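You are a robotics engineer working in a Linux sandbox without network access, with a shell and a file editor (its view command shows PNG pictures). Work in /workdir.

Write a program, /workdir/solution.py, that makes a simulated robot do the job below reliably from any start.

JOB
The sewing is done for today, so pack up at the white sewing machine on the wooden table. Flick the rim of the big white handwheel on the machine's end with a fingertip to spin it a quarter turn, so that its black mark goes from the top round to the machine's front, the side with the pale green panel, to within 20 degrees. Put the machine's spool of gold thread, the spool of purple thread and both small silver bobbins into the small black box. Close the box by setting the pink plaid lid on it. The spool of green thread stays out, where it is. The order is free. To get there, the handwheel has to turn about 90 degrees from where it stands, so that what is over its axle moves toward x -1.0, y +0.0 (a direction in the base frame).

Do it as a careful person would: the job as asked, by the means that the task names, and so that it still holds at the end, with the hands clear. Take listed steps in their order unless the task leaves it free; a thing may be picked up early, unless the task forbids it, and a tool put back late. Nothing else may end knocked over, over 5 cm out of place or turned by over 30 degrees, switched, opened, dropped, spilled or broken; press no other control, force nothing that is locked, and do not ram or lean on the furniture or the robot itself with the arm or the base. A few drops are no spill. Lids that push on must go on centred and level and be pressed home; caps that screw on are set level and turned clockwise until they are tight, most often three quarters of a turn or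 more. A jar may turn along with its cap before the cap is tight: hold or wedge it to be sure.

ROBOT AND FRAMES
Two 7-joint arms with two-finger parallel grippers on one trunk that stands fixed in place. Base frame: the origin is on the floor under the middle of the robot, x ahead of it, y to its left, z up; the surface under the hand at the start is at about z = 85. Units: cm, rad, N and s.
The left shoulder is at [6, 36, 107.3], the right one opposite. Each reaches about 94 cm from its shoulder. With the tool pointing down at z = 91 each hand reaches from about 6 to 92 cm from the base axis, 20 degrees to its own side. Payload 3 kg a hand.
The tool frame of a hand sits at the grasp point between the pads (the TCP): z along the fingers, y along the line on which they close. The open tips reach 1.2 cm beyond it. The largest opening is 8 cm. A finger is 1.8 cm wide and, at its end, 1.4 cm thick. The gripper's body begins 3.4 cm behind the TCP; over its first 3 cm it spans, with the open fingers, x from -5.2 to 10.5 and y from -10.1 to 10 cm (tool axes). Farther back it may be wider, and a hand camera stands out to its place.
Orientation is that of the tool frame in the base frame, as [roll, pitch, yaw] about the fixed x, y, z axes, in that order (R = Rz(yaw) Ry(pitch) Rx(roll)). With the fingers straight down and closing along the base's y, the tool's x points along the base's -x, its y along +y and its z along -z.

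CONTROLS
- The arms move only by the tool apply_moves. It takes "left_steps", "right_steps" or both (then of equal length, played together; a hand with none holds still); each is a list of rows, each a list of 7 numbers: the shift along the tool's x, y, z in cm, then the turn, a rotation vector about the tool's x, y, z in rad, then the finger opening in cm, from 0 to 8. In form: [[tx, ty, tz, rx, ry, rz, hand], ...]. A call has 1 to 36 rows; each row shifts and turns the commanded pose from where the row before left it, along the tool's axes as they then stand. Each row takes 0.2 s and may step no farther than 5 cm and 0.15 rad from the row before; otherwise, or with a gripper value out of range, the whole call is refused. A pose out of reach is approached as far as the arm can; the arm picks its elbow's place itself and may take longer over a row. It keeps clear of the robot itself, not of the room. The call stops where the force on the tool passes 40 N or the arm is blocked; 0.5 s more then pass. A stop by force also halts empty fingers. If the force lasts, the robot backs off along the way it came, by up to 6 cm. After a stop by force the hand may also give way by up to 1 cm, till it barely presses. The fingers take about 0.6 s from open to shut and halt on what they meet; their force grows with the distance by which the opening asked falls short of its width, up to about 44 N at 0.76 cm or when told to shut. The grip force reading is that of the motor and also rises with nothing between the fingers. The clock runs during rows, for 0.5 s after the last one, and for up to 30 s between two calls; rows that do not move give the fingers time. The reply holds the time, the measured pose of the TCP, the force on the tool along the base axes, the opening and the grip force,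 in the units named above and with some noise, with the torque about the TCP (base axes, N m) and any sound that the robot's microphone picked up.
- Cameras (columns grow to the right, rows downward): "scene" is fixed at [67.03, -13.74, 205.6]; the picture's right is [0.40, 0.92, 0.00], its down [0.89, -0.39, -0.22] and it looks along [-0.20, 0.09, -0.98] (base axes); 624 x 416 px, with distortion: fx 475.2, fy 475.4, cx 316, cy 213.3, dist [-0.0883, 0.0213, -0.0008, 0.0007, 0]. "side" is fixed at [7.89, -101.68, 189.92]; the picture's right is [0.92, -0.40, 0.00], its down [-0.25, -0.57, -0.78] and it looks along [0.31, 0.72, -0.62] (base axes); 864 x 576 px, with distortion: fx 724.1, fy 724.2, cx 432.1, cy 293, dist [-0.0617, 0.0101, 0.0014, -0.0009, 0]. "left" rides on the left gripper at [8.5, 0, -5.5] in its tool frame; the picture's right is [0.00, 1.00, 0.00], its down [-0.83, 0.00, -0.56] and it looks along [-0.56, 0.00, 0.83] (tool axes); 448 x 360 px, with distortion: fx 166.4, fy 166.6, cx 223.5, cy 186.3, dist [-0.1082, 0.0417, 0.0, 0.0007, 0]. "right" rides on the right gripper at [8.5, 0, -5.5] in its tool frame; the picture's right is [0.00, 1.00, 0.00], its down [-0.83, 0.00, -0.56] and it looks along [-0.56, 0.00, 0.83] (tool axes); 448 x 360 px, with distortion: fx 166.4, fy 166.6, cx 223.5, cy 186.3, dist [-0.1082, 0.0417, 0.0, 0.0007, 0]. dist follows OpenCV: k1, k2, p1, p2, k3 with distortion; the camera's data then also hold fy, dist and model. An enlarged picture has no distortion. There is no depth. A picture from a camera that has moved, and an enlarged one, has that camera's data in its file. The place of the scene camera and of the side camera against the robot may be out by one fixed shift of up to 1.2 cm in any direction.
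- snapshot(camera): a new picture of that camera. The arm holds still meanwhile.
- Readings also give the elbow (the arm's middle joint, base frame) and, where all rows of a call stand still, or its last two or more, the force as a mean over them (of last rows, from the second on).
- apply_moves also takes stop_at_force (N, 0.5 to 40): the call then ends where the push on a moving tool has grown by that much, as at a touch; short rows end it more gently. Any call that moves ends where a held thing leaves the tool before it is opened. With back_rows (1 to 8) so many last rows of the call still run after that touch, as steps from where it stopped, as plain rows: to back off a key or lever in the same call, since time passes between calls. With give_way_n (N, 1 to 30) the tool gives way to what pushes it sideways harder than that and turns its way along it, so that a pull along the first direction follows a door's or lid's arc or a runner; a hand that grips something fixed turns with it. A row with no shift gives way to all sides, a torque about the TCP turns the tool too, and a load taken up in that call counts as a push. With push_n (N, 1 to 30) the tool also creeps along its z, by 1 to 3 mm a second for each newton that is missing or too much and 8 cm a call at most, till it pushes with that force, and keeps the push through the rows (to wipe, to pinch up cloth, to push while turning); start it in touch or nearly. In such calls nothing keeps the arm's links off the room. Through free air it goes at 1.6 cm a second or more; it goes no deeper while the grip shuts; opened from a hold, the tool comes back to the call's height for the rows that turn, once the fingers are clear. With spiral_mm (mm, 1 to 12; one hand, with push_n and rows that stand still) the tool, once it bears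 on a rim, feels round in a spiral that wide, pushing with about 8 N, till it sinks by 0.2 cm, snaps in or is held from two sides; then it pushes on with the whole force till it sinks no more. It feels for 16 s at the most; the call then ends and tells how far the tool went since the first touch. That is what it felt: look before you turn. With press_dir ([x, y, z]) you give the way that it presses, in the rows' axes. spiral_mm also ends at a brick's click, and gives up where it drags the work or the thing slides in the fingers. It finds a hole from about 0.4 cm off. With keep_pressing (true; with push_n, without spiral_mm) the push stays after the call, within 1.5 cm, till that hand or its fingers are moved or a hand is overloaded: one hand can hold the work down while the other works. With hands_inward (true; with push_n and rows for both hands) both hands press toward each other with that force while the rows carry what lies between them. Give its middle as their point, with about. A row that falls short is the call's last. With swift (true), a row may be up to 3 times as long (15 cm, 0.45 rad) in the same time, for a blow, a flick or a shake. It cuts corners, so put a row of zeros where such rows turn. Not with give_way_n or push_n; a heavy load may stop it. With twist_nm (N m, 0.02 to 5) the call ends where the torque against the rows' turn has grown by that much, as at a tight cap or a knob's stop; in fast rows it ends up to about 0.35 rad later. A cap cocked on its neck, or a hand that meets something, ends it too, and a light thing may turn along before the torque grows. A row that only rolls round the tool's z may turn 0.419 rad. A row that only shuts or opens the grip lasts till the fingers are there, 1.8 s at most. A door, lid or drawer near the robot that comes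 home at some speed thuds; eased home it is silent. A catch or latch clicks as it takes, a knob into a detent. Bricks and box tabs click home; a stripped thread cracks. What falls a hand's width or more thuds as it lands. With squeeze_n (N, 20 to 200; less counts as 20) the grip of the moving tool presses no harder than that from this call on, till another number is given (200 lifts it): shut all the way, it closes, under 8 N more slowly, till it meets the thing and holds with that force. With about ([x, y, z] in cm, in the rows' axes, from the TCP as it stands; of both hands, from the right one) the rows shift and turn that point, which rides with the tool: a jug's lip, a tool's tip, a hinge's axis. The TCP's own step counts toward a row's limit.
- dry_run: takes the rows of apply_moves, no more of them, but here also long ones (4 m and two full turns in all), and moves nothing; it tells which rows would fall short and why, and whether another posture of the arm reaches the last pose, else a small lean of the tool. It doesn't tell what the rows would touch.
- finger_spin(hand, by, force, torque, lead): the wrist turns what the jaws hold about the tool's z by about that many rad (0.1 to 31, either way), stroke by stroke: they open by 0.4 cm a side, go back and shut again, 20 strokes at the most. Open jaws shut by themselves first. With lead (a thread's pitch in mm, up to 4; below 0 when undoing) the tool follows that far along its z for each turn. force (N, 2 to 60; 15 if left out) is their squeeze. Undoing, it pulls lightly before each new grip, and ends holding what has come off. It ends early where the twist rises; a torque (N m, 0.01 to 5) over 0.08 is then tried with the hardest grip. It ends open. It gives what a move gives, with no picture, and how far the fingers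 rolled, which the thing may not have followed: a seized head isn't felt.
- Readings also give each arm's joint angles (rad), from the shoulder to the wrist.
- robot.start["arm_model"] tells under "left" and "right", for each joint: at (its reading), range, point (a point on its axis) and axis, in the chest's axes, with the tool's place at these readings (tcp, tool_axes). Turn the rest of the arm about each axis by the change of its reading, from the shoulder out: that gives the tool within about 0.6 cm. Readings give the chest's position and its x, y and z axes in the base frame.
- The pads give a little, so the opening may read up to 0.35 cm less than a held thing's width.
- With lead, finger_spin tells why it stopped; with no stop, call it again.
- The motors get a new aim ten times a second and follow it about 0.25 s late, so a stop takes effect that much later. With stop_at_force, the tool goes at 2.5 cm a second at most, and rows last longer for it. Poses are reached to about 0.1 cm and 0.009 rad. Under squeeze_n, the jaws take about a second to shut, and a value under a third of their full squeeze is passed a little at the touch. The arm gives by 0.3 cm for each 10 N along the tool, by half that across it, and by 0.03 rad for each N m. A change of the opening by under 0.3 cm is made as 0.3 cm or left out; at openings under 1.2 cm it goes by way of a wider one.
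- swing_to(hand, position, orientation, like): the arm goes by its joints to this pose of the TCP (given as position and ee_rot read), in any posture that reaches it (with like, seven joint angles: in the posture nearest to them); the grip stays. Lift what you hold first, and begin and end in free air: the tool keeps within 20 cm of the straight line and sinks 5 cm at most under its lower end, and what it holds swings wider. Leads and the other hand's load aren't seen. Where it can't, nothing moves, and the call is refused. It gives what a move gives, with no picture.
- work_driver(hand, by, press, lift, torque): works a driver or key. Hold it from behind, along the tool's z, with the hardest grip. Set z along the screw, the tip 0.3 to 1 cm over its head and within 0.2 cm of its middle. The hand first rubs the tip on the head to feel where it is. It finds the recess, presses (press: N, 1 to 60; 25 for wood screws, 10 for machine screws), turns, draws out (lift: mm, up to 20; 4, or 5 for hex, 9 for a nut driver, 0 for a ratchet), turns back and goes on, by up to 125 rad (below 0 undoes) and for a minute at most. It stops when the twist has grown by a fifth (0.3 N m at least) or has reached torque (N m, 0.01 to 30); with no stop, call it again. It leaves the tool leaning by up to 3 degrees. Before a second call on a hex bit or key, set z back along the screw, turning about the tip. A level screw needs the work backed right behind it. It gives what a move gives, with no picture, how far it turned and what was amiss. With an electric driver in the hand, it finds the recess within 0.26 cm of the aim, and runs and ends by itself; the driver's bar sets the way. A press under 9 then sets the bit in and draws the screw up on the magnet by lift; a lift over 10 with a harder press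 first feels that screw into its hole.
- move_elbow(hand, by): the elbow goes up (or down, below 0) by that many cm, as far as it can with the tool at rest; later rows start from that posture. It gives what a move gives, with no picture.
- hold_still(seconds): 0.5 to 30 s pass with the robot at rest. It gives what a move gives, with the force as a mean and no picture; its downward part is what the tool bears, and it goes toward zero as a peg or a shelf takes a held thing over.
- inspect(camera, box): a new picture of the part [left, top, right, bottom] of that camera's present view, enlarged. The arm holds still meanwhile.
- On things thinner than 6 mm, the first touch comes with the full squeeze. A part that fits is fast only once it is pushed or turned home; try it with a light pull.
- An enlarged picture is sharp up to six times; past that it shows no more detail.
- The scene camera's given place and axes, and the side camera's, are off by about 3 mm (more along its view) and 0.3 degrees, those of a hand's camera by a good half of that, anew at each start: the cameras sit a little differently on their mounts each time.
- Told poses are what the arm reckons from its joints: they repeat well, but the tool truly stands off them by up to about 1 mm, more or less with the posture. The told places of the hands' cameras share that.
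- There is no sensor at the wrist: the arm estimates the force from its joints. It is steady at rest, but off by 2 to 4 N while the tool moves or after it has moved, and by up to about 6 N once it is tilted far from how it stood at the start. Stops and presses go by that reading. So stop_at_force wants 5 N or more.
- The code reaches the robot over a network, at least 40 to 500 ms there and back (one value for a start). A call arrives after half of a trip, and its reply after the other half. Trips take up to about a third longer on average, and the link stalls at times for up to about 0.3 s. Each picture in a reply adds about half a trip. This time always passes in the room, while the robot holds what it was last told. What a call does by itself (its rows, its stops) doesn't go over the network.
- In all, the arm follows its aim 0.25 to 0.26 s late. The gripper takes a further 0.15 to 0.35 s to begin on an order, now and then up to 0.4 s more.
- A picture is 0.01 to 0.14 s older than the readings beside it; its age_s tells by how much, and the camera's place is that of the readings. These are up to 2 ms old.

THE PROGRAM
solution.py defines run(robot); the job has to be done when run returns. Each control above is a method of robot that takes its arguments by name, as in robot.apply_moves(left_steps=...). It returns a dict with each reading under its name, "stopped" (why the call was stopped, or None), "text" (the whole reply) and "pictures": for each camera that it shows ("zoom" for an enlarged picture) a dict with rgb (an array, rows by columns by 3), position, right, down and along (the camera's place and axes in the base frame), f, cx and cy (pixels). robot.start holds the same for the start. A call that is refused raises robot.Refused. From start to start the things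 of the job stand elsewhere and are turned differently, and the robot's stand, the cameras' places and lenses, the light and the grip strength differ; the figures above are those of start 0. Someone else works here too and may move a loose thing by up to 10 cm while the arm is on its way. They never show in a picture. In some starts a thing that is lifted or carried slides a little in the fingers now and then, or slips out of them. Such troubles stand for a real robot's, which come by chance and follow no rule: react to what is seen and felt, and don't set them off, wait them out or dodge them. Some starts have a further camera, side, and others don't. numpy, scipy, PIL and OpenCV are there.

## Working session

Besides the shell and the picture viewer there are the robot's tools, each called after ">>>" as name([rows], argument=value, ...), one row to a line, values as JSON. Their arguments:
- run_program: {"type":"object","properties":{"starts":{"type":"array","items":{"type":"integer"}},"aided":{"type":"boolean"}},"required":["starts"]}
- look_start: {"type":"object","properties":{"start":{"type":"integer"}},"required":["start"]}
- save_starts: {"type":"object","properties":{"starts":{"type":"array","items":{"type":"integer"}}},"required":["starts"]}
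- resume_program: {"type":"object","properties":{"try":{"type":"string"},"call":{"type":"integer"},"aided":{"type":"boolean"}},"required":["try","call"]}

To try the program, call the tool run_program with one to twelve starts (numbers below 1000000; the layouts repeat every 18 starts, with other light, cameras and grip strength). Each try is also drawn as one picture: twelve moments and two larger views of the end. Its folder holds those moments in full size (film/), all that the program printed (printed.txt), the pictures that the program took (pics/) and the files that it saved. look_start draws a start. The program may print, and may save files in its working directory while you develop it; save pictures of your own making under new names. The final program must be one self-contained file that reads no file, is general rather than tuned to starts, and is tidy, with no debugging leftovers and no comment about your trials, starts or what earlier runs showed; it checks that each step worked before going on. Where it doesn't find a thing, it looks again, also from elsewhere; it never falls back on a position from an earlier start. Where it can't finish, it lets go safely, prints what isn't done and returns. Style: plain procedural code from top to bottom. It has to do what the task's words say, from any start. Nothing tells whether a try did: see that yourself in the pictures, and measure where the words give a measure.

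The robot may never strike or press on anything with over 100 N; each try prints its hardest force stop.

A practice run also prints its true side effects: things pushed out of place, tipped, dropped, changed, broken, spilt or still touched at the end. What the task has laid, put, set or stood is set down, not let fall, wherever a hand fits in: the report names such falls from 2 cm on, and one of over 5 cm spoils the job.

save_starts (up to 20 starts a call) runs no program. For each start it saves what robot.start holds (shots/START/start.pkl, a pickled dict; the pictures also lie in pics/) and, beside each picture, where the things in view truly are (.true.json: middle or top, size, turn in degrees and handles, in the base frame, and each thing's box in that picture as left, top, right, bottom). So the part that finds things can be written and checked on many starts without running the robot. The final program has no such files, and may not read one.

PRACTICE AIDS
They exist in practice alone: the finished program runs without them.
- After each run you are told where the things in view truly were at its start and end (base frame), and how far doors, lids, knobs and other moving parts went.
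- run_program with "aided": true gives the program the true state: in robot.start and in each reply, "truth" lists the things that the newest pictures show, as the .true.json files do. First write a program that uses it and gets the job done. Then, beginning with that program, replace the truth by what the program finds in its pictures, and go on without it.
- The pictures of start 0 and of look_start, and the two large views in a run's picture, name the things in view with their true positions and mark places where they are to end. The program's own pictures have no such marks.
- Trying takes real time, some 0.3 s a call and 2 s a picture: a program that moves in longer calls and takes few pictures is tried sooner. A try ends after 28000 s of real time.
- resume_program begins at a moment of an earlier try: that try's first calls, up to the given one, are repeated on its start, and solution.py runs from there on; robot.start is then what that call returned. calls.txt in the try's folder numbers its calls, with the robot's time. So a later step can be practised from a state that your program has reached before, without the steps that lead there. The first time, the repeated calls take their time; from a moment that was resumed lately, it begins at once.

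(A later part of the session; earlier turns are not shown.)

```bash
cd /workdir && ls && ls dev && cat dev/p1_motion.py
```

```text
dev
dump.py
mont.py
pics
runs
sheet.py
shots
solution.py
start0
v
base.py
e1.py
e2.py
e3.py
e4.py
mont.py
p1_motion.py
p3_first.py
t1.py
t2.py
t3.py
t4.py
"""Pack up at the sewing machine: flick the handwheel, box the spools and bobbins, put the lid on.

Lengths are in cm and angles in rad. A pose of a hand is [x, y, z, yaw, lean_x, lean_y]: the fingers
point down, turned by yaw (0: the camera is on the robot's side), and the fingertips then lean
along the lean vector. Everything is found with the two hand cameras.
"""
import cv2
import numpy as np
from scipy import ndimage, optimize
from scipy.spatial.transform import Rotation

HANDS = ("left", "right")
UP = np.array([0.0, 0.0, 1.0])
TABLE = 85.0
TIP = 1.2                       # the fingertips' reach beyond the TCP
HOVER = 99.0                    # TCP height for looking and for travel over the table

SIZE = {"box": np.array([8.8, 6.0, 5.2]), "lid": np.array([9.6, 6.8, 2.4]),
        "spool": np.array([2.6, 2.6, 4.2]), "bobbin": np.array([2.0, 2.0, 1.2])}
SPOOLS = ("gold", "purple", "green")
RIM = TABLE + SIZE["box"][2]
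BOX_FLOOR = TABLE + 0.4
BOX_INSIDE = np.array([4.1, 2.7])
SEATED_LID = RIM + 0.6 - SIZE["lid"][2]

# The machine's front faces -x. Its parts are given from the middle of the handwheel.
WHEEL_RADIUS, WHEEL_HALF_WIDTH, WHEEL_HEIGHT = 3.5, 0.9, 24.0
SPOOL_PIN = np.array([2.5, 8.1, 5.5])
MACHINE_PARTS = [([-9.7, 1.0, -24], [7.6, 40.2, 5.5]), ([-12.0, 7.3, -4.5], [-9.7, 12.3, 1.0]),
                 ([-11.3, 26.0, -11], [-9.7, 38.0, 3.0]), ([1.8, 12.5, 5.5], [3.2, 31.0, 9.4]),
                 ([-3.4, 4.7, 5.5], [-2.6, 5.5, 6.6]), ([-3.5, -0.9, -3.5], [3.5, 1.0, 3.5])]

# A finger's half width and thickness at distances from its tip.
FINGER_FROM_TIP = [0.0, 1.0, 1.8, 2.5, 3.3, 4.6]
FINGER_THICKNESS = [1.36, 1.36, 1.42, 1.85, 2.43, 2.43]
FINGER_HALF_WIDTH = [0.92, 0.92, 0.92, 0.95, 1.03, 1.03]

job = {}


# ---------------------------------------------------------------- geometry

def turn(vector):
    return Rotation.from_rotvec(np.array(vector, float)).as_matrix()


def wrap(angle, period=2 * np.pi):
    return (angle + period / 2) % period - period / 2


def heading(angle):
    return np.array([np.cos(angle), np.sin(angle)])


def make_pose(position, yaw=0.0, lean=(0.0, 0.0)):
    return np.array([*position, yaw, *lean], float)


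def shifted(pose, shift):
    return pose + np.r_[shift, 0, 0, 0]


def at_height(pose, z):
    return shifted(pose, UP * (z - pose[2]))


def lean_axes(lean):
    return turn([lean[1], -lean[0], 0])


def tool_axes(pose):
    return lean_axes(pose[4:]) @ turn(UP * pose[3]) @ np.diag([-1.0, 1.0, -1.0])


def size_of(kind):
    return SIZE["spool" if kind in SPOOLS else kind]


def grid(*values):
    return np.stack(np.meshgrid(*values, indexing="ij"), -1).reshape(-1, len(values))


# ---------------------------------------------------------------- moving the hands

def measured(hand):
    """The hand's pose by its last reading, with the yaw counted on from the one aimed at."""
    axes = Rotation.from_euler("xyz", job["reply"][hand + "_ee_rot"]).as_matrix()
    along = axes[:, 2]
    lean = heading(np.arctan2(along[1], along[0])) * np.arctan2(np.hypot(*along[:2]), -along[2])
    level = lean_axes(lean).T @ axes
    near = job["aim"][hand][3]
    yaw = near + wrap(np.arctan2(-level[1, 0], -level[0, 0]) - near)
    return make_pose(job["reply"][hand + "_position"], yaw, lean)


def steps_between(start, goal, step, step_angle=0.13):
    angle = abs(goal[3] - start[3]) + np.linalg.norm(goal[4:] - start[4:])
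    count = max(1, int(np.ceil(max(np.linalg.norm(goal[:3] - start[:3]) / step, angle / step_angle))))
    return list(np.linspace(start, goal, count + 1)[1:])


def move(hand, *goals, step=4.0, **options):
    """Take the hand in straight lines through the poses. True if it got there without a stop."""
    poses = [job["aim"][hand]]
    for goal in goals:
        poses += steps_between(poses[-1], goal, step)
    rows = []
    for before, after in zip(poses, poses[1:]):
        axes = tool_axes(before)
        twist = Rotation.from_matrix(axes.T @ tool_axes(after)).as_rotvec()
        rows.append([*(axes.T @ (after - before)[:3]).tolist(), *twist.tolist(), job["opening"][hand]])
    for first in range(0, len(rows), 36):
        job["reply"] = job["robot"].apply_moves(**{hand + "_steps": rows[first:first + 36]}, **options)
        job["aim"][hand] = poses[min(first + 36, len(rows))]
        miss = measured(hand) - job["aim"][hand]
        if job["reply"]["stopped"] or np.linalg.norm(miss[:3]) > 0.6 or np.linalg.norm(miss[3:]) > 0.05:
            job["aim"][hand] = measured(hand)
            return False
        job["aim"][hand] = job["aim"][hand] + 0.3 * miss
    return True


def feel_toward(hand, goal, force=7.0):
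    """Move slowly and stop at a touch. True if nothing was touched."""
    return move(hand, goal, step=0.5, stop_at_force=force)


def rise(hand, z=HOVER):
    return move(hand, at_height(job["aim"][hand], max(z, job["aim"][hand][2])))


def set_fingers(hand, opening, squeeze=20):
    """Drive the fingers to an opening and return the width that they reach."""
    job["opening"][hand] = float(opening)
    rows = [[0, 0, 0, 0, 0, 0, float(opening)]]
    job["reply"] = job["robot"].apply_moves(**{hand + "_steps": rows}, squeeze_n=squeeze)
    return grip_width(hand)


def grip_width(hand):
    return job["reply"][hand + "_grip_width"]


# ---------------------------------------------------------------- reach and clearance

def arm_frames(hand, joints):
    """The TCP, the tool's axes, and a point on and the direction of each joint's axis."""
    model = job["arm_model"][hand]
    rotation, shift, points, axes = np.eye(3), job["chest"].copy(), [], []
    for point, axis, angle in zip(model["point"], model["axis"], np.subtract(joints, model["at"])):
        points.append(rotation @ point + shift)
        axes.append(rotation @ axis)
        joint = turn(axes[-1] * angle)
        rotation, shift = joint @ rotation, joint @ (shift - points[-1]) + points[-1]
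    return (rotation @ model["tcp"] + shift, rotation @ np.transpose(model["tool_axes"]),
            np.array(points), np.array(axes))


def solve_arm(hand, pose, joints):
    """Joint angles near the given ones that reach the pose, or None."""
    low, high = np.transpose(job["arm_model"][hand]["range"])
    low, high = low + [0.1, 0.1, 0.1, 0.65, 0.1, 0.1, 0.1], high - 0.1
    joints, goal_axes = np.array(joints, float), tool_axes(pose)
    for _ in range(40):
        tcp, axes, points, directions = arm_frames(hand, joints)
        error = np.r_[(pose[:3] - tcp) / 30, Rotation.from_matrix(goal_axes @ axes.T).as_rotvec()]
        if np.linalg.norm(error) < 0.004:
            return joints if low[6] + 0.05 < joints[6] < high[6] - 0.05 else None
        jacobian = np.vstack([np.cross(directions, tcp - points).T / 30, directions.T])
        weighted = np.array([1, 1, 1, 1, 1, 1, 6.0])[:, None] * jacobian.T
        change = weighted @ np.linalg.solve(jacobian @ weighted + 0.002 * np.eye(6), error)
        joints = np.clip(joints + change * min(1, 0.4 / np.abs(change).max()), low, high)
    return None


def hand_points(opening):
    """Points on the fingers, the gripper's body and the camera, in the tool frame."""
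    fingers = [[x * half, side * (opening / 2 + out * thick), TIP - depth]
               for depth, thick, half in zip(FINGER_FROM_TIP, FINGER_THICKNESS, FINGER_HALF_WIDTH)
               for x in (-1, 0, 1) for side in (-1, 1) for out in (0, 1)]
    return np.vstack([fingers, grid(np.linspace(-2.6, 2.6, 4), np.linspace(-10.2, 10.2, 15), [-3.4]),
                      grid([-3.3, 3.3], np.linspace(-10.3, 10.3, 11), [-6, -9.5]),
                      grid([-5.3, -4], [-2.5, 0, 2.5], [-3.4, -6, -9]),
                      grid([6, 8.3, 10.6], [-2.2, 0, 2.2], [-3.4, -8]),
                      grid([-4.6, 0, 4.6], [-4.6, 0, 4.6], [-12, -16, -20]) * [0.85, 0.85, 1]])


def distance_to_block(points, middle, yaw, half):
    outside = np.abs((points - middle) @ turn(UP * yaw)) - half
    return np.linalg.norm(np.maximum(outside, 0), axis=1) + np.minimum(outside.max(axis=1), 0)


def distance_to_machine(points):
    return np.min([distance_to_block(points, job["wheel"] + np.add(low, high) / 2, 0, np.subtract(high, low) / 2)
                   for low, high in MACHINE_PARTS], axis=0)


def distance_to_things(points, skip=None):
    distance = np.full(len(points), 99.0)
    for thing in job["things"]:
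        if thing is not skip:
            half = size_of(thing["kind"]) / 2
            if thing.get("lying"):
                half = half[::-1]
            distance = np.minimum(distance, distance_to_block(points, thing["at"] + UP * half[2], thing["yaw"], half))
    return distance


def hand_clearance(pose, opening, skip=None):
    points = pose[:3] + hand_points(opening) @ tool_axes(pose).T
    return min(distance_to_machine(points).min(), distance_to_things(points, skip).min(),
               points[72:, 2].min() - TABLE)


def arm_clearance(hand, joints):
    _, _, points, _ = arm_frames(hand, joints)
    forearm = np.vstack([np.linspace(points[3], points[4], 6), points[6] + (points[6] - points[4]) * 0])
    housing = points[6] - arm_frames(hand, joints)[1][:, 2] * np.array([[6.0], [12.0], [17.0]])
    balls = np.vstack([forearm[:6], housing])
    radii = np.r_[[7.0] * 6, [5.2] * 3]
    return (np.minimum(distance_to_machine(balls), balls[:, 2] - RIM) - radii).min()


def path_clearance(hand, goals, opening, skip=None):
    """The least clearance of hand and arm on the way through the poses; -99 if out of reach."""
    pose, joints, least = job["aim"][hand], job["reply"][hand + "_joint angles"], 99.0
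    for goal in goals:
        for pose in steps_between(pose, goal, 5.0, 0.3):
            joints = solve_arm(hand, pose, joints)
            if joints is None:
                return -99.0
            least = min(least, hand_clearance(pose, opening, skip), arm_clearance(hand, joints) + 0.5)
    return least


def plan_travel(hand, goal):
    """The poses of a clear way to the goal, or None."""
    start, opening = job["aim"][hand], job["opening"][hand]
    top = max(start[2], goal[2])
    lifted, above = at_height(start, top), at_height(goal, top)
    open_ground = np.array([min(job["wheel"][0] - 29, 48), np.clip((start[1] + goal[1]) / 2, -20, 15), top])
    ways = [[lifted, above],
            [lifted, np.r_[above[:3], start[3:]], above],
            [lifted, np.r_[lifted[:3], goal[3:]], above],
            [lifted, np.r_[open_ground, start[3:]], np.r_[open_ground, goal[3:]], above]]
    needed = min(2.0, hand_clearance(start, opening) - 0.2, hand_clearance(goal, opening) - 0.2)
    best, best_clearance = None, min(0.5, needed)
    for way in ways:
        poses = [start] + way + [goal]
        poses = [after for before, after in zip(poses, poses[1:]) if np.abs(after - before).max() > 0.02] or [goal]
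        clearance = path_clearance(hand, poses, opening)
        if clearance >= needed:
            return poses
        if clearance > best_clearance:
            best, best_clearance = poses, clearance
    return best


def park_pose(hand):
    return make_pose([38, 36 if hand == "left" else -42, 126])


def travel(hand, goal):
    """Go to a pose by a clear way, with the other hand out of the way. True if it got there."""
    other = HANDS[hand == "left"]
    if np.linalg.norm(job["aim"][other][:3] - park_pose(other)[:3]) > 1:
        park(other)
    way = plan_travel(hand, goal)
    return way is not None and move(hand, *way)


def park(hand):
    way = plan_travel(hand, park_pose(hand))
    return move(hand, *(way or [at_height(job["aim"][hand], 126), park_pose(hand)]))


def yaws_for(hand, yaw, period):
    """The yaws equal to this one by the period that lie in the wrist's range, nearest first."""
    low, high = (-4.4, 1.8) if hand == "left" else (-1.8, 4.4)
    yaws = [yaw + count * period for count in range(-40, 41) if low < yaw + count * period < high]
    return sorted(yaws, key=lambda option: abs(option - job["aim"][hand][3]))


def choose_way(hand, options, opening, skip=None, wanted=1.5):
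    """Of several runs of poses, the first with the wanted clearance, or else the clearest that is safe."""
    graded = [(min(wanted, *[hand_clearance(pose, opening, skip) for pose in poses]), -rank, poses)
              for rank, poses in enumerate(options)]
    for clearance, _, poses in sorted(graded, key=lambda entry: (round(entry[0] * 4), entry[1]), reverse=True):
        if clearance < 0.1:
            break
        joints = np.array(job["reply"][hand + "_joint angles"])
        for pose in steps_between(job["aim"][hand], poses[0], 12.0, 0.6) + poses[1:]:
            joints = solve_arm(hand, pose, joints)
            if joints is None or (any(pose is own for own in poses) and arm_clearance(hand, joints) < 0.5):
                break
        else:
            if arm_clearance(hand, solve_arm(hand, poses[0], joints) if len(poses) > 1 else joints) > 0.5:
                return poses
    return None
```

```bash
cd /workdir && cat dev/p3_first.py && cat dev/base.py && cat dump.py sheet.py mont.py
```

```text
# ---------------------------------------------------------------- dev job
import pickle
LOG=[]
def truth(): return job['robot_truth']
def look(hand, point, half, tag=''):
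    """An enlarged picture of the hand's camera that spans this far round a point."""
    pose, lens = measured(hand), job["lens"][hand]
    axes = tool_axes(pose)
    cam = dict(lens, position=pose[:3] + axes @ lens["mount"], **{n: axes @ lens["in_tool"][n] for n in ("right", "down", "along")})
    if half is None:
        r=job['robot'].snapshot(camera=hand); pic=r['pictures'][hand]
    else:
        d=np.array(point)-cam['position']; z=d@cam['along']; x,y=d@cam['right']/z,d@cam['down']/z
        k=1+lens['dist'][0]*(x*x+y*y)+lens['dist'][1]*(x*x+y*y)**2
        u,v=lens['cx']+lens['f']*x*k,lens['cy']+lens['f']*y*k
        H,W=lens['shape']; hh=np.clip(lens['f']*half/z,H/12,H/2-1); hw=hh*W/H
        u=np.clip(u,hw,W-hw);v=np.clip(v,hh,H-hh)
        r=job['robot'].inspect(camera=hand,box=[int(u-hw),int(v-hh),int(u+hw),int(v+hh)]); pic=r['pictures']['zoom']
    r2=job['robot'].dry_run(left_steps=[[0,0,0,0,0,0,8]]) if False else None
    LOG.append(dict(tag=tag,hand=hand,pic=pic,pose=pose,width=grip_width(hand),truth=r.get('truth'),point=point))
    job['seen']=r.get('truth')
    return pic
def world():
    T=job['robot'].inspect(camera='scene',box=[0,0,623,415]).get('truth') if False else None
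    things={}
    for c in ('scene','side'):
        try: T=job['robot'].snapshot(camera=c)['truth']
        except Exception as e: continue
        for t in T: things[(t['name'],tuple(t['centre']))]=t
    return list(things.values())
NAMES={'black pin box':'box','plaid box lid':'lid','bobbin':'bobbin','gold topstitching thread':'gold','thread spool':'purple'}
def absorb(T):
    for t in T or []:
        if t['name'] in NAMES:
            k=NAMES[t['name']]
            if k=='purple' and job['things'] and abs(t['centre'][0]-job['wheel'][0]+34)<0.3 and abs(t['centre'][1]-job['wheel'][1]+31.9)<0.3: k='green'
            at=np.array([*t['centre'][:2],t['foot_top_z'][0]]); c=[o for o in job['things'] if o['kind']==k]
            if c and job.get('known') or (c and k!='bobbin') or (c and min(np.linalg.norm(o['at']-at) for o in c)<0.5):
                o=min(c,key=lambda o:np.linalg.norm(o['at']-at))
                if k=='purple' and np.linalg.norm(o['at']-at)>0.5 and not o.get('busy'): print('   purple?',at,o['at'])
                if np.linalg.norm(o['at']-at)>0.5 and not o.get('busy'): print('   MOVED',k,o['at'],at,t['tilt'],'time',job['reply']['time'],'hand',measured('left')[:3].round(),measured('right')[:3].round())
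                o.update(at=at,yaw=np.radians(t['yaw']),tilt=t['tilt'])
            else: job['things'].append(dict(kind=k,at=at,yaw=np.radians(t['yaw']),tilt=t['tilt']))
def sync(): absorb(job['reply'].get('truth'))
def the(kind): return [t for t in job['things'] if t['kind']==kind][0]
def inhand(hand,th,tag):
    sync(); p=measured(hand); print('  ',tag,th['kind'],'rel',(tool_axes(p).T@(th['at']+UP*size_of(th['kind'])[2]-p[:3])).round(2),'tilt',th['tilt'],'w',grip_width(hand),'z',p[2].round(1),'t',job['reply']['time'],job['reply']['stopped'] or '', [v for k,v in job['reply'].items() if 'sound' in k or 'heard' in k])
    return grip_width(hand)>1 and np.linalg.norm(th['at']-p[:3])<6
def see(hand,point,half,tag):
    p=look(hand,point,half,tag); absorb(job['seen']); return p
def pick(hand,th):
    kind=th['kind']; size=size_of(kind); op={'lid':8,'bobbin':3.4}.get(kind,4.0)
    for k in range(3):
        z={'lid':TABLE+2.3,'bobbin':TABLE+1.4}.get(kind,TABLE+4.1)
        at=th['at'].copy()
        ys=yaws_for(hand,th['yaw'],np.pi) if kind=='lid' else yaws_for(hand,0,np.pi/12)
        opts=[]
        for lean in ([0] if kind=='lid' else [0,0.15,0.25]):
            for y in ys:
                g=make_pose([*at[:2],z+lean*0.9],y,[lean,0]); a=tool_axes(g)[:,2]
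                opts.append([shifted(g,a*(HOVER-g[2])/a[2]),shifted(g,-a*5),g])
        way=choose_way(hand,opts,op,th)
        if way is None: print('no way',kind); return False
        job['opening'][hand]=op
        if not travel(hand,way[0]): print('travel failed',job['reply']['stopped']); return False
        see(hand,None,None,'hover wide '+kind); see(hand,th['at']+UP*size[2]/2,size[0]*0.5+2.5,'hover '+kind)
        if np.linalg.norm(th['at']-at)<0.3: break
    move(hand,way[1]); sync(); feel_toward(hand,way[2]); sync()
    th['busy']=True
    set_fingers(hand,6.6 if kind=='lid' else 0); inhand(hand,th,'gripped yaw %.1f lean %.2f'%(way[2][3],way[2][4]))
    move(hand,way[1]); inhand(hand,th,'lift'); move(hand,way[0]); return inhand(hand,th,'up')
def box_view(hand,tag,twist=np.pi/2,first=None):
    box=the('box'); opts=[]
    for y in yaws_for(hand,box['yaw']+twist,np.pi):
        g=make_pose([*box['at'][:2],104],y); opts.append([shifted(g,-tool_axes(g)[:,0]*(8 if twist else 5)),at_height(g,95),at_height(g,90.3)])
    job['things'],keep=[t for t in job['things'] if not t.get('busy')],job['things']
    way=choose_way(hand,opts,3,box); ok=way is not None and travel(hand,way[0]); job['things']=keep
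    if not ok: print('box view failed',way,job['reply']['stopped']); raise RuntimeError
    see(hand,box['at']+UP*4,7,'box '+tag); return way[0][3]
def stow(hand,th,spots):
    box=the('box'); yaw=box_view(hand,'holding '+th['kind'])
    if not inhand(hand,th,'at box view'): return False
    see(hand,measured(hand)[:3],3,'held '+th['kind'])
    yaw+=wrap(box['yaw']+np.pi/2-yaw,np.pi); Rb=turn(UP*box['yaw'])
    hang=measured(hand)[2]-th['at'][2]
    z=max(BOX_FLOOR+0.15+hang,RIM+0.25-3.4)
    ps=[make_pose(box['at']+Rb@[*s[:2],0]+UP*(z-TABLE),yaw+s[2]) for s in spots]
    move(hand,at_height(ps[0],99),at_height(ps[0],RIM+0.6+max(hang,TIP)))
    if not inhand(hand,th,'over'): return False
    feel_toward(hand,ps[0]); inhand(hand,th,'down')
    if len(ps)>1: move(hand,ps[1],step=0.5)
    set_fingers(hand,size_of(th['kind'])[0]+0.3); rise(hand,96); box_view(hand,'after '+th['kind']); th['busy']=False; th['in']=True
    contents(); return True
def contents():
    box=the('box'); print('   BOX',box['at'],[(t['kind'],((t['at']-box['at'])@turn(UP*box['yaw'])).round(1).tolist(),t['tilt']) for t in job['things'] if t.get('in')])
def run(robot):
    try: work(robot)
    except RuntimeError: pass
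    finally: pickle.dump(dict(log=LOG,lens=job['lens'],wheel=job['wheel'],start={k:v for k,v in robot.start.items() if k!='pictures'}),open('log.pkl','wb'))
def work(robot):
    s=robot.start
    job.update(robot=robot,reply=s,arm_model=s['arm_model'],chest=np.array(s['chest position']),things=[],aim={h:np.zeros(6) for h in HANDS},opening={h:8.0 for h in HANDS},lens={})
    for h in HANDS:
        job['aim'][h]=p=measured(h); c=s['pictures'][h]; A=tool_axes(p)
        job['lens'][h]=dict({k:c[k] for k in('f','fy','cx','cy','dist')},shape=c['rgb'].shape[:2],mount=A.T@(c['position']-p[:3]),in_tool={n:A.T@c[n] for n in('right','down','along')})
    job['wheel']=W=np.array([t for t in s['truth'] if t['name']=='handwheel'][0]['centre'])
    absorb(s['truth']); job['known']=True
    job['things'].append(dict(kind='green',at=np.array([W[0]-34,W[1]-31.9,85]),yaw=0,tilt=0))
    move('right',park_pose('right')); move('left',make_pose([42,12,138],0,[0.45,0])); see('left',None,None,'machine wide'); see('left',W+SPOOL_PIN+[-3,2,0],24,'machine')
    move('left',make_pose([38,18,138])); move('right',make_pose([38,-18,138]))
    for h in HANDS:
        see(h,None,None,'survey wide')
        for x in (-39,-19):
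            for y in ((8,32) if h=='left' else (-42,-14)): see(h,np.array([W[0]+x,W[1]+y,85]),16,'survey')
    box=the('box')
    for h in ('right','left'):
        y0=box_view(h,'calib')
        for y in (0,1.5,3.0) if h=='right' else (0,-1.5,-3):
            if travel(h,make_pose([*box['at'][:2],101],y)): see(h,box['at']+UP*3,7.5,'calib')
        if h=='right':
            job['opening'][h]=8.0
            print('wheel view',travel(h,make_pose(W+[-2,-12,4.7],0,[0,np.pi/2])))
            see(h,None,None,'wheel wide'); see(h,W,6,'wheel')
            C=make_pose(W+[-4.5,-0.9,4.68],0,[0,np.pi/2]); a,b=shifted(C,[1.2,0,4.5]),shifted(C,[1.2,0,-4.5])
            move(h,shifted(a,[0,-4,0]),a); move(h,C,b,step=4.7); print('FLICK',[t['now'] for t in job['reply']['truth'] if t['name']=='handwheel'],job['reply']['stopped'],job['reply']['right_joint angles'])
            move(h,shifted(b,[0,-5,0]),make_pose(W+[-2,-12,4.7],0,[0,np.pi/2])); see(h,W,6,'wheel')
    h='left'
    for i,th in enumerate([t for t in job['things'] if t['kind']=='bobbin']):
        for k in range(3):
            if pick(h,th) and stow(h,th,[(0.2,1.2*(1-2*i),0)]): break
            th['busy']=False; see(h,None,None,'lost'); absorb(world()); print('LOST',th)
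    set_fingers(h,0); Rb=turn(UP*box['yaw'])
    y=yaws_for(h,box['yaw'],np.pi)[0]; a=make_pose(box['at']+Rb@[-2.2,0,2.05],y); b=make_pose(box['at']+Rb@[1.08,0,2.05],y)
    for t in job['things']: t['busy']=t.get('in')
    travel(h,at_height(a,96)); move(h,at_height(a,92)); feel_toward(h,a); feel_toward(h,b); move(h,shifted(b,Rb@[-0.3,0,0]),at_height(shifted(b,Rb@[-0.3,0,0]),96)); box_view(h,'swept'); contents()
    th=the('gold'); job['opening'][h]=4.0; opts=[]
    for lean in (0,0.35,0.55,0.7,0.8):
        for y in (-np.pi,):
            for az in (0,-0.2):
                g=make_pose(th['at']+UP*(4.1-lean*0.9),y+az,heading(az)*lean); opts.append([shifted(g,[-2,0,9]),shifted(g,UP*6),g])
    way=choose_way(h,opts,4.0,th,1.0); print('gold',way and way[2].round(2))
    if way and travel(h,way[0]):
        see(h,None,None,'gold wide'); see(h,th['at']+UP*2,4.5,'gold')
        move(h,shifted(way[2],UP*3.5)); feel_toward(h,way[2]); th['busy']=True; set_fingers(h,0); inhand(h,th,'gripped'); print(job['reply']['left_joint angles'],job['reply']['left_ft_force'])
        move(h,way[1],step=1.5); inhand(h,th,'off pin'); see(h,measured(h)[:3],3,'held gold lean')
        opts=[]; job['things'].remove(th)
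        for x,y in sorted(grid(np.arange(-40,-22,3),np.arange(-25,30,4))+W[:2],key=lambda p:np.hypot(p[0]-W[0]+30,p[1]-0)):
            g=way[2].copy(); g[:3]=[x,y,way[2][2]-114.5+TABLE+0.1]
            if distance_to_things(np.array([[x,y,85.5]]))[0]>6: opts.append([shifted(g,UP*9),g])
        w2=choose_way(h,opts,4.0); print('set',w2 and w2[1].round(2))
        ok=w2 and travel(h,w2[0]); job['things'].append(th); inhand(h,th,'carried')
        if ok:
            move(h,shifted(w2[1],UP*2)); feel_toward(h,w2[1]); inhand(h,th,'set'); print(job['reply']['left_joint angles']); set_fingers(h,4); move(h,w2[0]); sync(); th['busy']=False
            if pick(h,th): stow(h,th,[(-0.2,0.3,0),(0.55,1.3,0)])
    h='right'; th=the('purple')
    if pick(h,th): stow(h,th,[(-1.0,-1.1,-0.15)])
    h='left'; th=the('lid')
    if pick(h,th):
        yaw=box_view(h,'holding lid',0); inhand(h,th,'view'); see(h,measured(h)[:3],7,'held lid')
        yaw+=wrap(box['yaw']-yaw,np.pi); Rb=turn(UP*yaw)
        rel=tool_axes(measured(h)).T@(th['at']-measured(h)[:3])
        err=np.random.default_rng(int(abs(s['left_position'][0])*100)).uniform(-1,1,3)*[0.25,0.25,0.02]; print('ERR',err.round(2))
        def lidpose(du,dv,z,k):
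            lean=(Rb@[-0.07*k,-0.10*k,0])[:2]; g=make_pose([0,0,0],yaw+err[2],lean)
            g[:3]=box['at']*[1,1,0]+Rb@[du+err[0],dv+err[1],z]-tool_axes(g)@rel; return g
        move(h,at_height(lidpose(.45,.45,RIM+2,1),99),lidpose(.45,.45,RIM+1.2,1)); inhand(h,th,'over')
        feel_toward(h,lidpose(.45,.45,RIM+0.1,1)); inhand(h,th,'hook')
        move(h,lidpose(-.3,-.3,RIM+0.1,1),step=0.3); inhand(h,th,'pull'); print(th['at']-box['at'],box)
        move(h,lidpose(-.3,-.3,RIM-0.6,0),step=0.25); inhand(h,th,'level')
        feel_toward(h,lidpose(-.3,-.3,SEATED_LID,0)); inhand(h,th,'seat'); set_fingers(h,8); rise(h,100); see(h,box['at']+UP*4,7.5,'closed'); box_view(h,'closed'); print('LID',th['at']-box['at'],th['tilt'])
    park(h)
import numpy as np, cv2, pickle, json
from scipy.spatial.transform import Rotation as Rot
from scipy import optimize, ndimage
S={}
def unit(v):
    v=np.asarray(v,float); return v/np.linalg.norm(v)
def rot(v): return Rot.from_rotvec(np.asarray(v,float)).as_matrix()
def axes(z,x):
    z=unit(z); x=np.asarray(x,float); x=unit(x-(x@z)*z); return np.column_stack([x,np.cross(z,x),z])
def down(yaw=0,tilt=0,toward=0):
    """yaw 0: camera toward robot; tilt: tips lean toward azimuth"""
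    R=rot([0,0,yaw])@np.diag([-1.,1,-1])
    return rot(tilt*np.array([np.sin(toward),-np.cos(toward),0]))@R
def note(r):
    if 'left_position' in r: S['r']=r
    return r
def pose(h):
    r=S['r']; return np.array(r[h+'_position'],float),Rot.from_euler('xyz',r[h+'_ee_rot']).as_matrix()
def fk(h,q):
    m=S['model'][h]; R=np.eye(3); t=np.zeros(3); P=[];A=[]
    for i in range(7):
        a=R@np.array(m['axis'][i]); p=R@np.array(m['point'][i])+t
        P.append(p);A.append(a)
        Q=rot(unit(a)*(q[i]-m['at'][i])); R=Q@R; t=Q@(t-p)+p
    c=S['chest']
    return R@np.array(m['tcp'])+t+c, R@np.array(m['tool_axes']).T, np.array(P)+c, np.array(A)
def ik(h,p,R,q,n=60):
    q=np.array(q,float); lim=np.array(S['model'][h]['range'])
    for _ in range(n):
        t,Q,P,A=fk(h,q)
        e=np.r_[(p-t)/30,Rot.from_matrix(R@Q.T).as_rotvec()]
        if np.linalg.norm(e)<1e-3: break
        J=np.vstack([np.cross(A,t-P).T/30,A.T])
        d=J.T@np.linalg.solve(J@J.T+0.003*np.eye(6),e)
        q=np.clip(q+d*min(1,0.3/np.abs(d).max()),lim[:,0],lim[:,1])
    return q,np.linalg.norm(e)
def init(robot,start=None):
    s=start or robot.start
    S['robot']=robot; S['r']=s
    if 'arm_model' in s: S['model']=s['arm_model']
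    S['chest']=np.array(s['chest position']); S['grip']={h:min(8,s[h+'_grip_width']) for h in('left','right')}
def rows_to(p0,R0,p1,R1,g,step=4.0,turn=0.12,n=None):
    w=Rot.from_matrix(R0.T@R1).as_rotvec()
    n=n or max(1,int(np.ceil(max(np.linalg.norm(p1-p0)/step,np.linalg.norm(w)/turn))))
    out=[]
    for i in range(n):
        R=R0@rot(w*i/n)
        out.append([*map(float,R.T@(p1-p0)/n),*map(float,w/n),float(g)])
    return out
def play(h,rows,**kw):
    for i in range(0,len(rows),36):
        r=note(S['robot'].apply_moves(**{h+'_steps':rows[i:i+36]},**kw))
        if r['stopped']: print('STOP',h,r['stopped']); break
    return r
def go(h,p,R=None,g=None,step=4.0,fine=False,**kw):
    if g is not None: S['grip'][h]=g
    p=np.array(p,float); p0,R0=pose(h)
    if R is None: R=R0
    r=play(h,rows_to(p0,R0,p,R,S['grip'][h],step),**kw)
    if fine and not r['stopped']:
        p0,R0=pose(h)
        if np.linalg.norm(p-p0)>0.05: r=play(h,rows_to(p0,R0,p,R,S['grip'][h],step),**kw)
    return r
def grip(h,g,**kw):
    S['grip'][h]=g
    return play(h,[[0,0,0,0,0,0,g]],**kw)
def proj(p,P):
    d=np.array(P,float)-p['position']; z=d@p['along']
    x=(d@p['right'])/z;y=(d@p['down'])/z
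    if 'dist' in p:
        k1,k2,p1,p2,k3=p['dist']; r2=x*x+y*y; k=1+k1*r2+k2*r2*r2
        x,y=x*k+2*p1*x*y+p2*(r2+2*x*x),y*k+p1*(r2+2*y*y)+2*p2*x*y
    return np.stack([p['cx']+p['f']*x,p['cy']+p.get('fy',p['f'])*y],-1)
def snap(c):
    r=S['robot'].snapshot(camera=c); S['truth']=r.get('truth'); return r['pictures'][c]
def zoom(c,pic,P,half):
    u,v=proj(pic,P); H,W=pic['rgb'].shape[:2]
    z=(np.array(P)-pic['position'])@pic['along']
    hh=min(max(pic['f']*half/z,H/12),H/2); hw=hh*W/H
    u=np.clip(u,hw,W-hw);v=np.clip(v,hh,H-hh)
    r=S['robot'].inspect(camera=c,box=[int(u-hw),int(v-hh),int(u+hw),int(v+hh)]); S['truth']=r.get('truth')
    return r['pictures']['zoom']
def true(name,T=None):
    return [t for t in (T or S['truth']) if t['name'].startswith(name)]
def show(h,tag=''):
    r=S['r']; print(tag,h,'t',r['time'],'p',r[h+'_position'],'rot',r[h+'_ee_rot'],'F',r[h+'_ft_force'],'w',r[h+'_grip_width'],'gf',r[h+'_finger_force'],'q',r[h+'_joint angles'],'el',r[h+'_elbow'],r['stopped'])
def load(path):
    d=json.load(open(path+'.json')); d={k:(np.array(v,float) if isinstance(v,list) else v) for k,v in d.items()}
    d['rgb']=cv2.imread(path+'.png')[:,:,::-1].copy(); return d
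def ray(p,uv):
    uv=np.array(uv,float); x=(uv[...,0]-p['cx'])/p['f']; y=(uv[...,1]-p['cy'])/p.get('fy',p['f'])
    if 'dist' in p:
        o=cv2.undistortPoints(np.stack([x,y],-1).reshape(-1,1,2),np.eye(3),np.array(p['dist'])).reshape(uv.shape); x,y=o[...,0],o[...,1]
    return x[...,None]*p['right']+y[...,None]*p['down']+p['along']
def hit(p,uv,ax,val):
    d=ray(p,uv); return p['position']+d*((val-p['position'][ax])/d[...,ax])[...,None]
import pickle,json,sys,os
import numpy as np
for s in map(int,sys.argv[1:]):
    d=pickle.load(open(f'shots/{s}/start.pkl','rb'))
    T={}
    for c in d['pictures']:
        for t in json.load(open(f'shots/{s}/pics/000_{c}.true.json'))['things']:
            T[(t['name'],tuple(t['centre']))]=t
    print('==',s,list(d['pictures']),'L',d['left_position'],'R',d['right_position'],'chest',d['chest position'],'scene',d['pictures']['scene']['position'],d['pictures']['scene']['rgb'].shape, d['pictures']['left']['f'])
    for k in sorted(T):
        t=T[k];print('   ',t['name'][:10],t['centre'],t.get('size',''),t.get('yaw',''),t.get('axis',''),t.get('now',''),t.get('tilt',''))
import cv2,glob,sys
from mont import mont
run=sys.argv[1]; sel=sys.argv[2:]
fs=[f for f in sorted(glob.glob(f'runs/{run}*/pics/*.png')) if (not sel and '000_' not in f) or f.split('/')[-1][:3] in sel]
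ims=[cv2.imread(f) for f in fs]
ims=[cv2.resize(i,(448,int(448*i.shape[0]/i.shape[1])),interpolation=cv2.INTER_AREA) for i in ims]
mont(ims,min(4,len(ims)),'v/a.png',[f.split('/')[-1][:-4] for f in fs])
import sys,cv2,numpy as np
def mont(ims,cols,out=None,labels=None,scale=1):
    h=max(i.shape[0] for i in ims);w=max(i.shape[1] for i in ims)
    rows=(len(ims)+cols-1)//cols
    M=np.zeros((rows*h,cols*w,3),np.uint8)
    for k,i in enumerate(ims):
        i=i.copy()
        if i.ndim==2: i=cv2.cvtColor(i,cv2.COLOR_GRAY2BGR)
        if labels: cv2.putText(i,str(labels[k]),(4,16),0,0.55,(0,255,255),2)
        M[k//cols*h:k//cols*h+i.shape[0],k%cols*w:k%cols*w+i.shape[1]]=i
    if scale!=1: M=cv2.resize(M,None,fx=scale,fy=scale,interpolation=cv2.INTER_AREA if scale<1 else cv2.INTER_CUBIC)
    if out: cv2.imwrite(out,M)
    return M
if __name__=='__main__':
    out,cols,scale=sys.argv[1],int(sys.argv[2]),float(sys.argv[3])
    fs=sys.argv[4:]
    mont([cv2.imread(f) for f in fs],cols,out,[f.split('/')[-1][:-4] if 'shots' not in f else f.split('/')[1] for f in fs],scale)
```

```bash
cd /workdir && cat runs/010_start2/printed.txt | head -80; python3 dump.py 0 2
```

```text
wheel view True
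FLICK [69.6] None [0.374, 0.716, -0.166, 1.388, 1.792, 1.41, -0.531]
no way bobbin
LOST {'kind': 'bobbin', 'at': array([65.1,  6.5, 85. ]), 'yaw': np.float64(-1.0821041362364843), 'tilt': 0, 'busy': False}
no way bobbin
LOST {'kind': 'bobbin', 'at': array([65.1,  6.5, 85. ]), 'yaw': np.float64(-1.0821041362364843), 'tilt': 0, 'busy': False}
no way bobbin
LOST {'kind': 'bobbin', 'at': array([65.1,  6.5, 85. ]), 'yaw': np.float64(-1.0821041362364843), 'tilt': 0, 'busy': False}
   gripped yaw -2.9 lean 0.00 bobbin rel [0.02 0.05 0.25] tilt 0 w 1.91 z 86.4 t 71.1  []
   lift bobbin rel [0.06 0.03 0.26] tilt 0 w 1.91 z 91.5 t 72.1  []
   up bobbin rel [0.02 0.01 0.26] tilt 0 w 1.91 z 99.0 t 73.1  []
   at box view bobbin rel [-0.04 -0.05  0.29] tilt 0 w 1.91 z 103.9 t 76.3  []
   over bobbin rel [ 0.02 -0.06  0.29] tilt 0 w 1.91 z 92.3 t 78.2  []
   down bobbin rel [0.03 0.04 0.22] tilt 0 w 1.91 z 87.0 t 81.0  []
   BOX [32.7 -3.1 85. ] [('bobbin', [0.1, -1.2, 0.4], 0)]
   BOX [32.7 -3.1 85. ] [('bobbin', [3.0, -1.1, 0.4], 0)]
gold [ 81.5   10.   118.1   -3.14   0.55   0.  ]
   gripped gold rel [ 0.26 -0.03 -0.54] tilt 0 w 2.57 z 118.1 t 111.3  []
[0.164, 0.534, 0.281, 1.232, -0.424, 0.904, -2.592] [-0.2, 1.2, 0.7]
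   off pin gold rel [ 0.28 -0.01 -0.51] tilt 0 w 2.57 z 123.9 t 112.9  []
set [51.    0.9  88.7  -3.14  0.55  0.  ]
   carried gold rel [ 0.31  0.03 -0.52] tilt 0 w 2.57 z 97.7 t 117.2  []
   set gold rel [ 0.27  0.03 -0.46] tilt 1 w 2.57 z 88.7 t 119.6  []
[0.279, 0.314, 0.375, 2.269, -1.335, 0.431, -1.321]
   gripped yaw -3.1 lean 0.00 gold rel [-0.06  0.11 -0.09] tilt 1 w 2.56 z 89.1 t 129.6  []
   lift gold rel [-0.09  0.02 -0.07] tilt 1 w 2.56 z 94.0 t 130.6  []
   up gold rel [-0.06  0.09 -0.08] tilt 1 w 2.56 z 99.0 t 131.6  []
   at box view gold rel [-0.07 -0.05 -0.12] tilt 1 w 2.56 z 104.0 t 135.1  []
   over gold rel [-0.04  0.07 -0.09] tilt 1 w 2.56 z 94.9 t 137.0  []
   down gold rel [-0.05  0.08 -0.08] tilt 1 w 2.56 z 89.6 t 140.0  []
   BOX [32.7 -3.1 85. ] [('bobbin', [3.0, -1.1, 0.4], 0), ('gold', [0.5, 1.4, 0.4], 0)]
no way purple
   gripped yaw -1.4 lean 0.00 lid rel [ 0.02  0.01 -0.17] tilt 0 w 6.64 z 87.2 t 157.4  []
   lift lid rel [ 0.04 -0.01 -0.17] tilt 0 w 6.61 z 92.2 t 158.4  []
   up lid rel [ 0.02 -0.06 -0.12] tilt 0 w 6.61 z 99.0 t 159.4  []
box view failed None None
== 0 ['scene', 'right', 'left', 'side'] L [37.7, 16.23, 142.16] R [37.74, -16.01, 143.28] chest [0.01, 0.0, 107.28] scene [ 67.03 -13.74 205.6 ] (416, 624, 3) 166.4
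    black pin  [35.5, -3.4, 87.6] [8.8, 6.0, 5.2] 7.0   0
    bobbin [51.9, 14.0, 85.6] [2.0, 2.0, 1.2] 64.0   0
    bobbin [65.6, 31.3, 85.6] [2.0, 2.0, 1.2] 40.0   0
    gold topst [81.5, 10.0, 116.6] [2.6, 2.6, 4.2] -90.0   0
    handwheel [79.0, 1.9, 109.0]   [0.0, -1.0, 0.0] -0.0 
    plaid box  [42.1, 10.9, 86.2] [9.6, 6.8, 2.4] 122.0   0
    thread spo [49.5, -40.4, 87.1] [2.6, 2.6, 4.2] 118.0   0
== 2 ['scene', 'right', 'left', 'side'] L [42.92, 22.67, 142.09] R [45.42, -17.01, 138.79] chest [-0.0, -0.01, 107.31] scene [ 73.69  15.12 232.59] (416, 624, 3) 166.4
    black pin  [32.8, -3.1, 87.6] [8.8, 6.0, 5.2] 178.0   0
    bobbin [37.7, 24.6, 85.6] [2.0, 2.0, 1.2] -3.0   0
    bobbin [65.1, 6.5, 85.6] [2.0, 2.0, 1.2] -62.0   0
    gold topst [81.5, 10.0, 116.6] [2.6, 2.6, 4.2] -90.0   0
    handwheel [79.0, 1.9, 109.0]   [0.0, -1.0, 0.0] -0.0 
    plaid box  [38.5, 7.5, 86.2] [9.6, 6.8, 2.4] -81.0   0
    stitch dia [68.5, 11.7, 107.2]   [1.0, 0.0, 0.0] -40.0 
    thread spo [31.1, -16.7, 87.1] [2.6, 2.6, 4.2] 19.0   0
```

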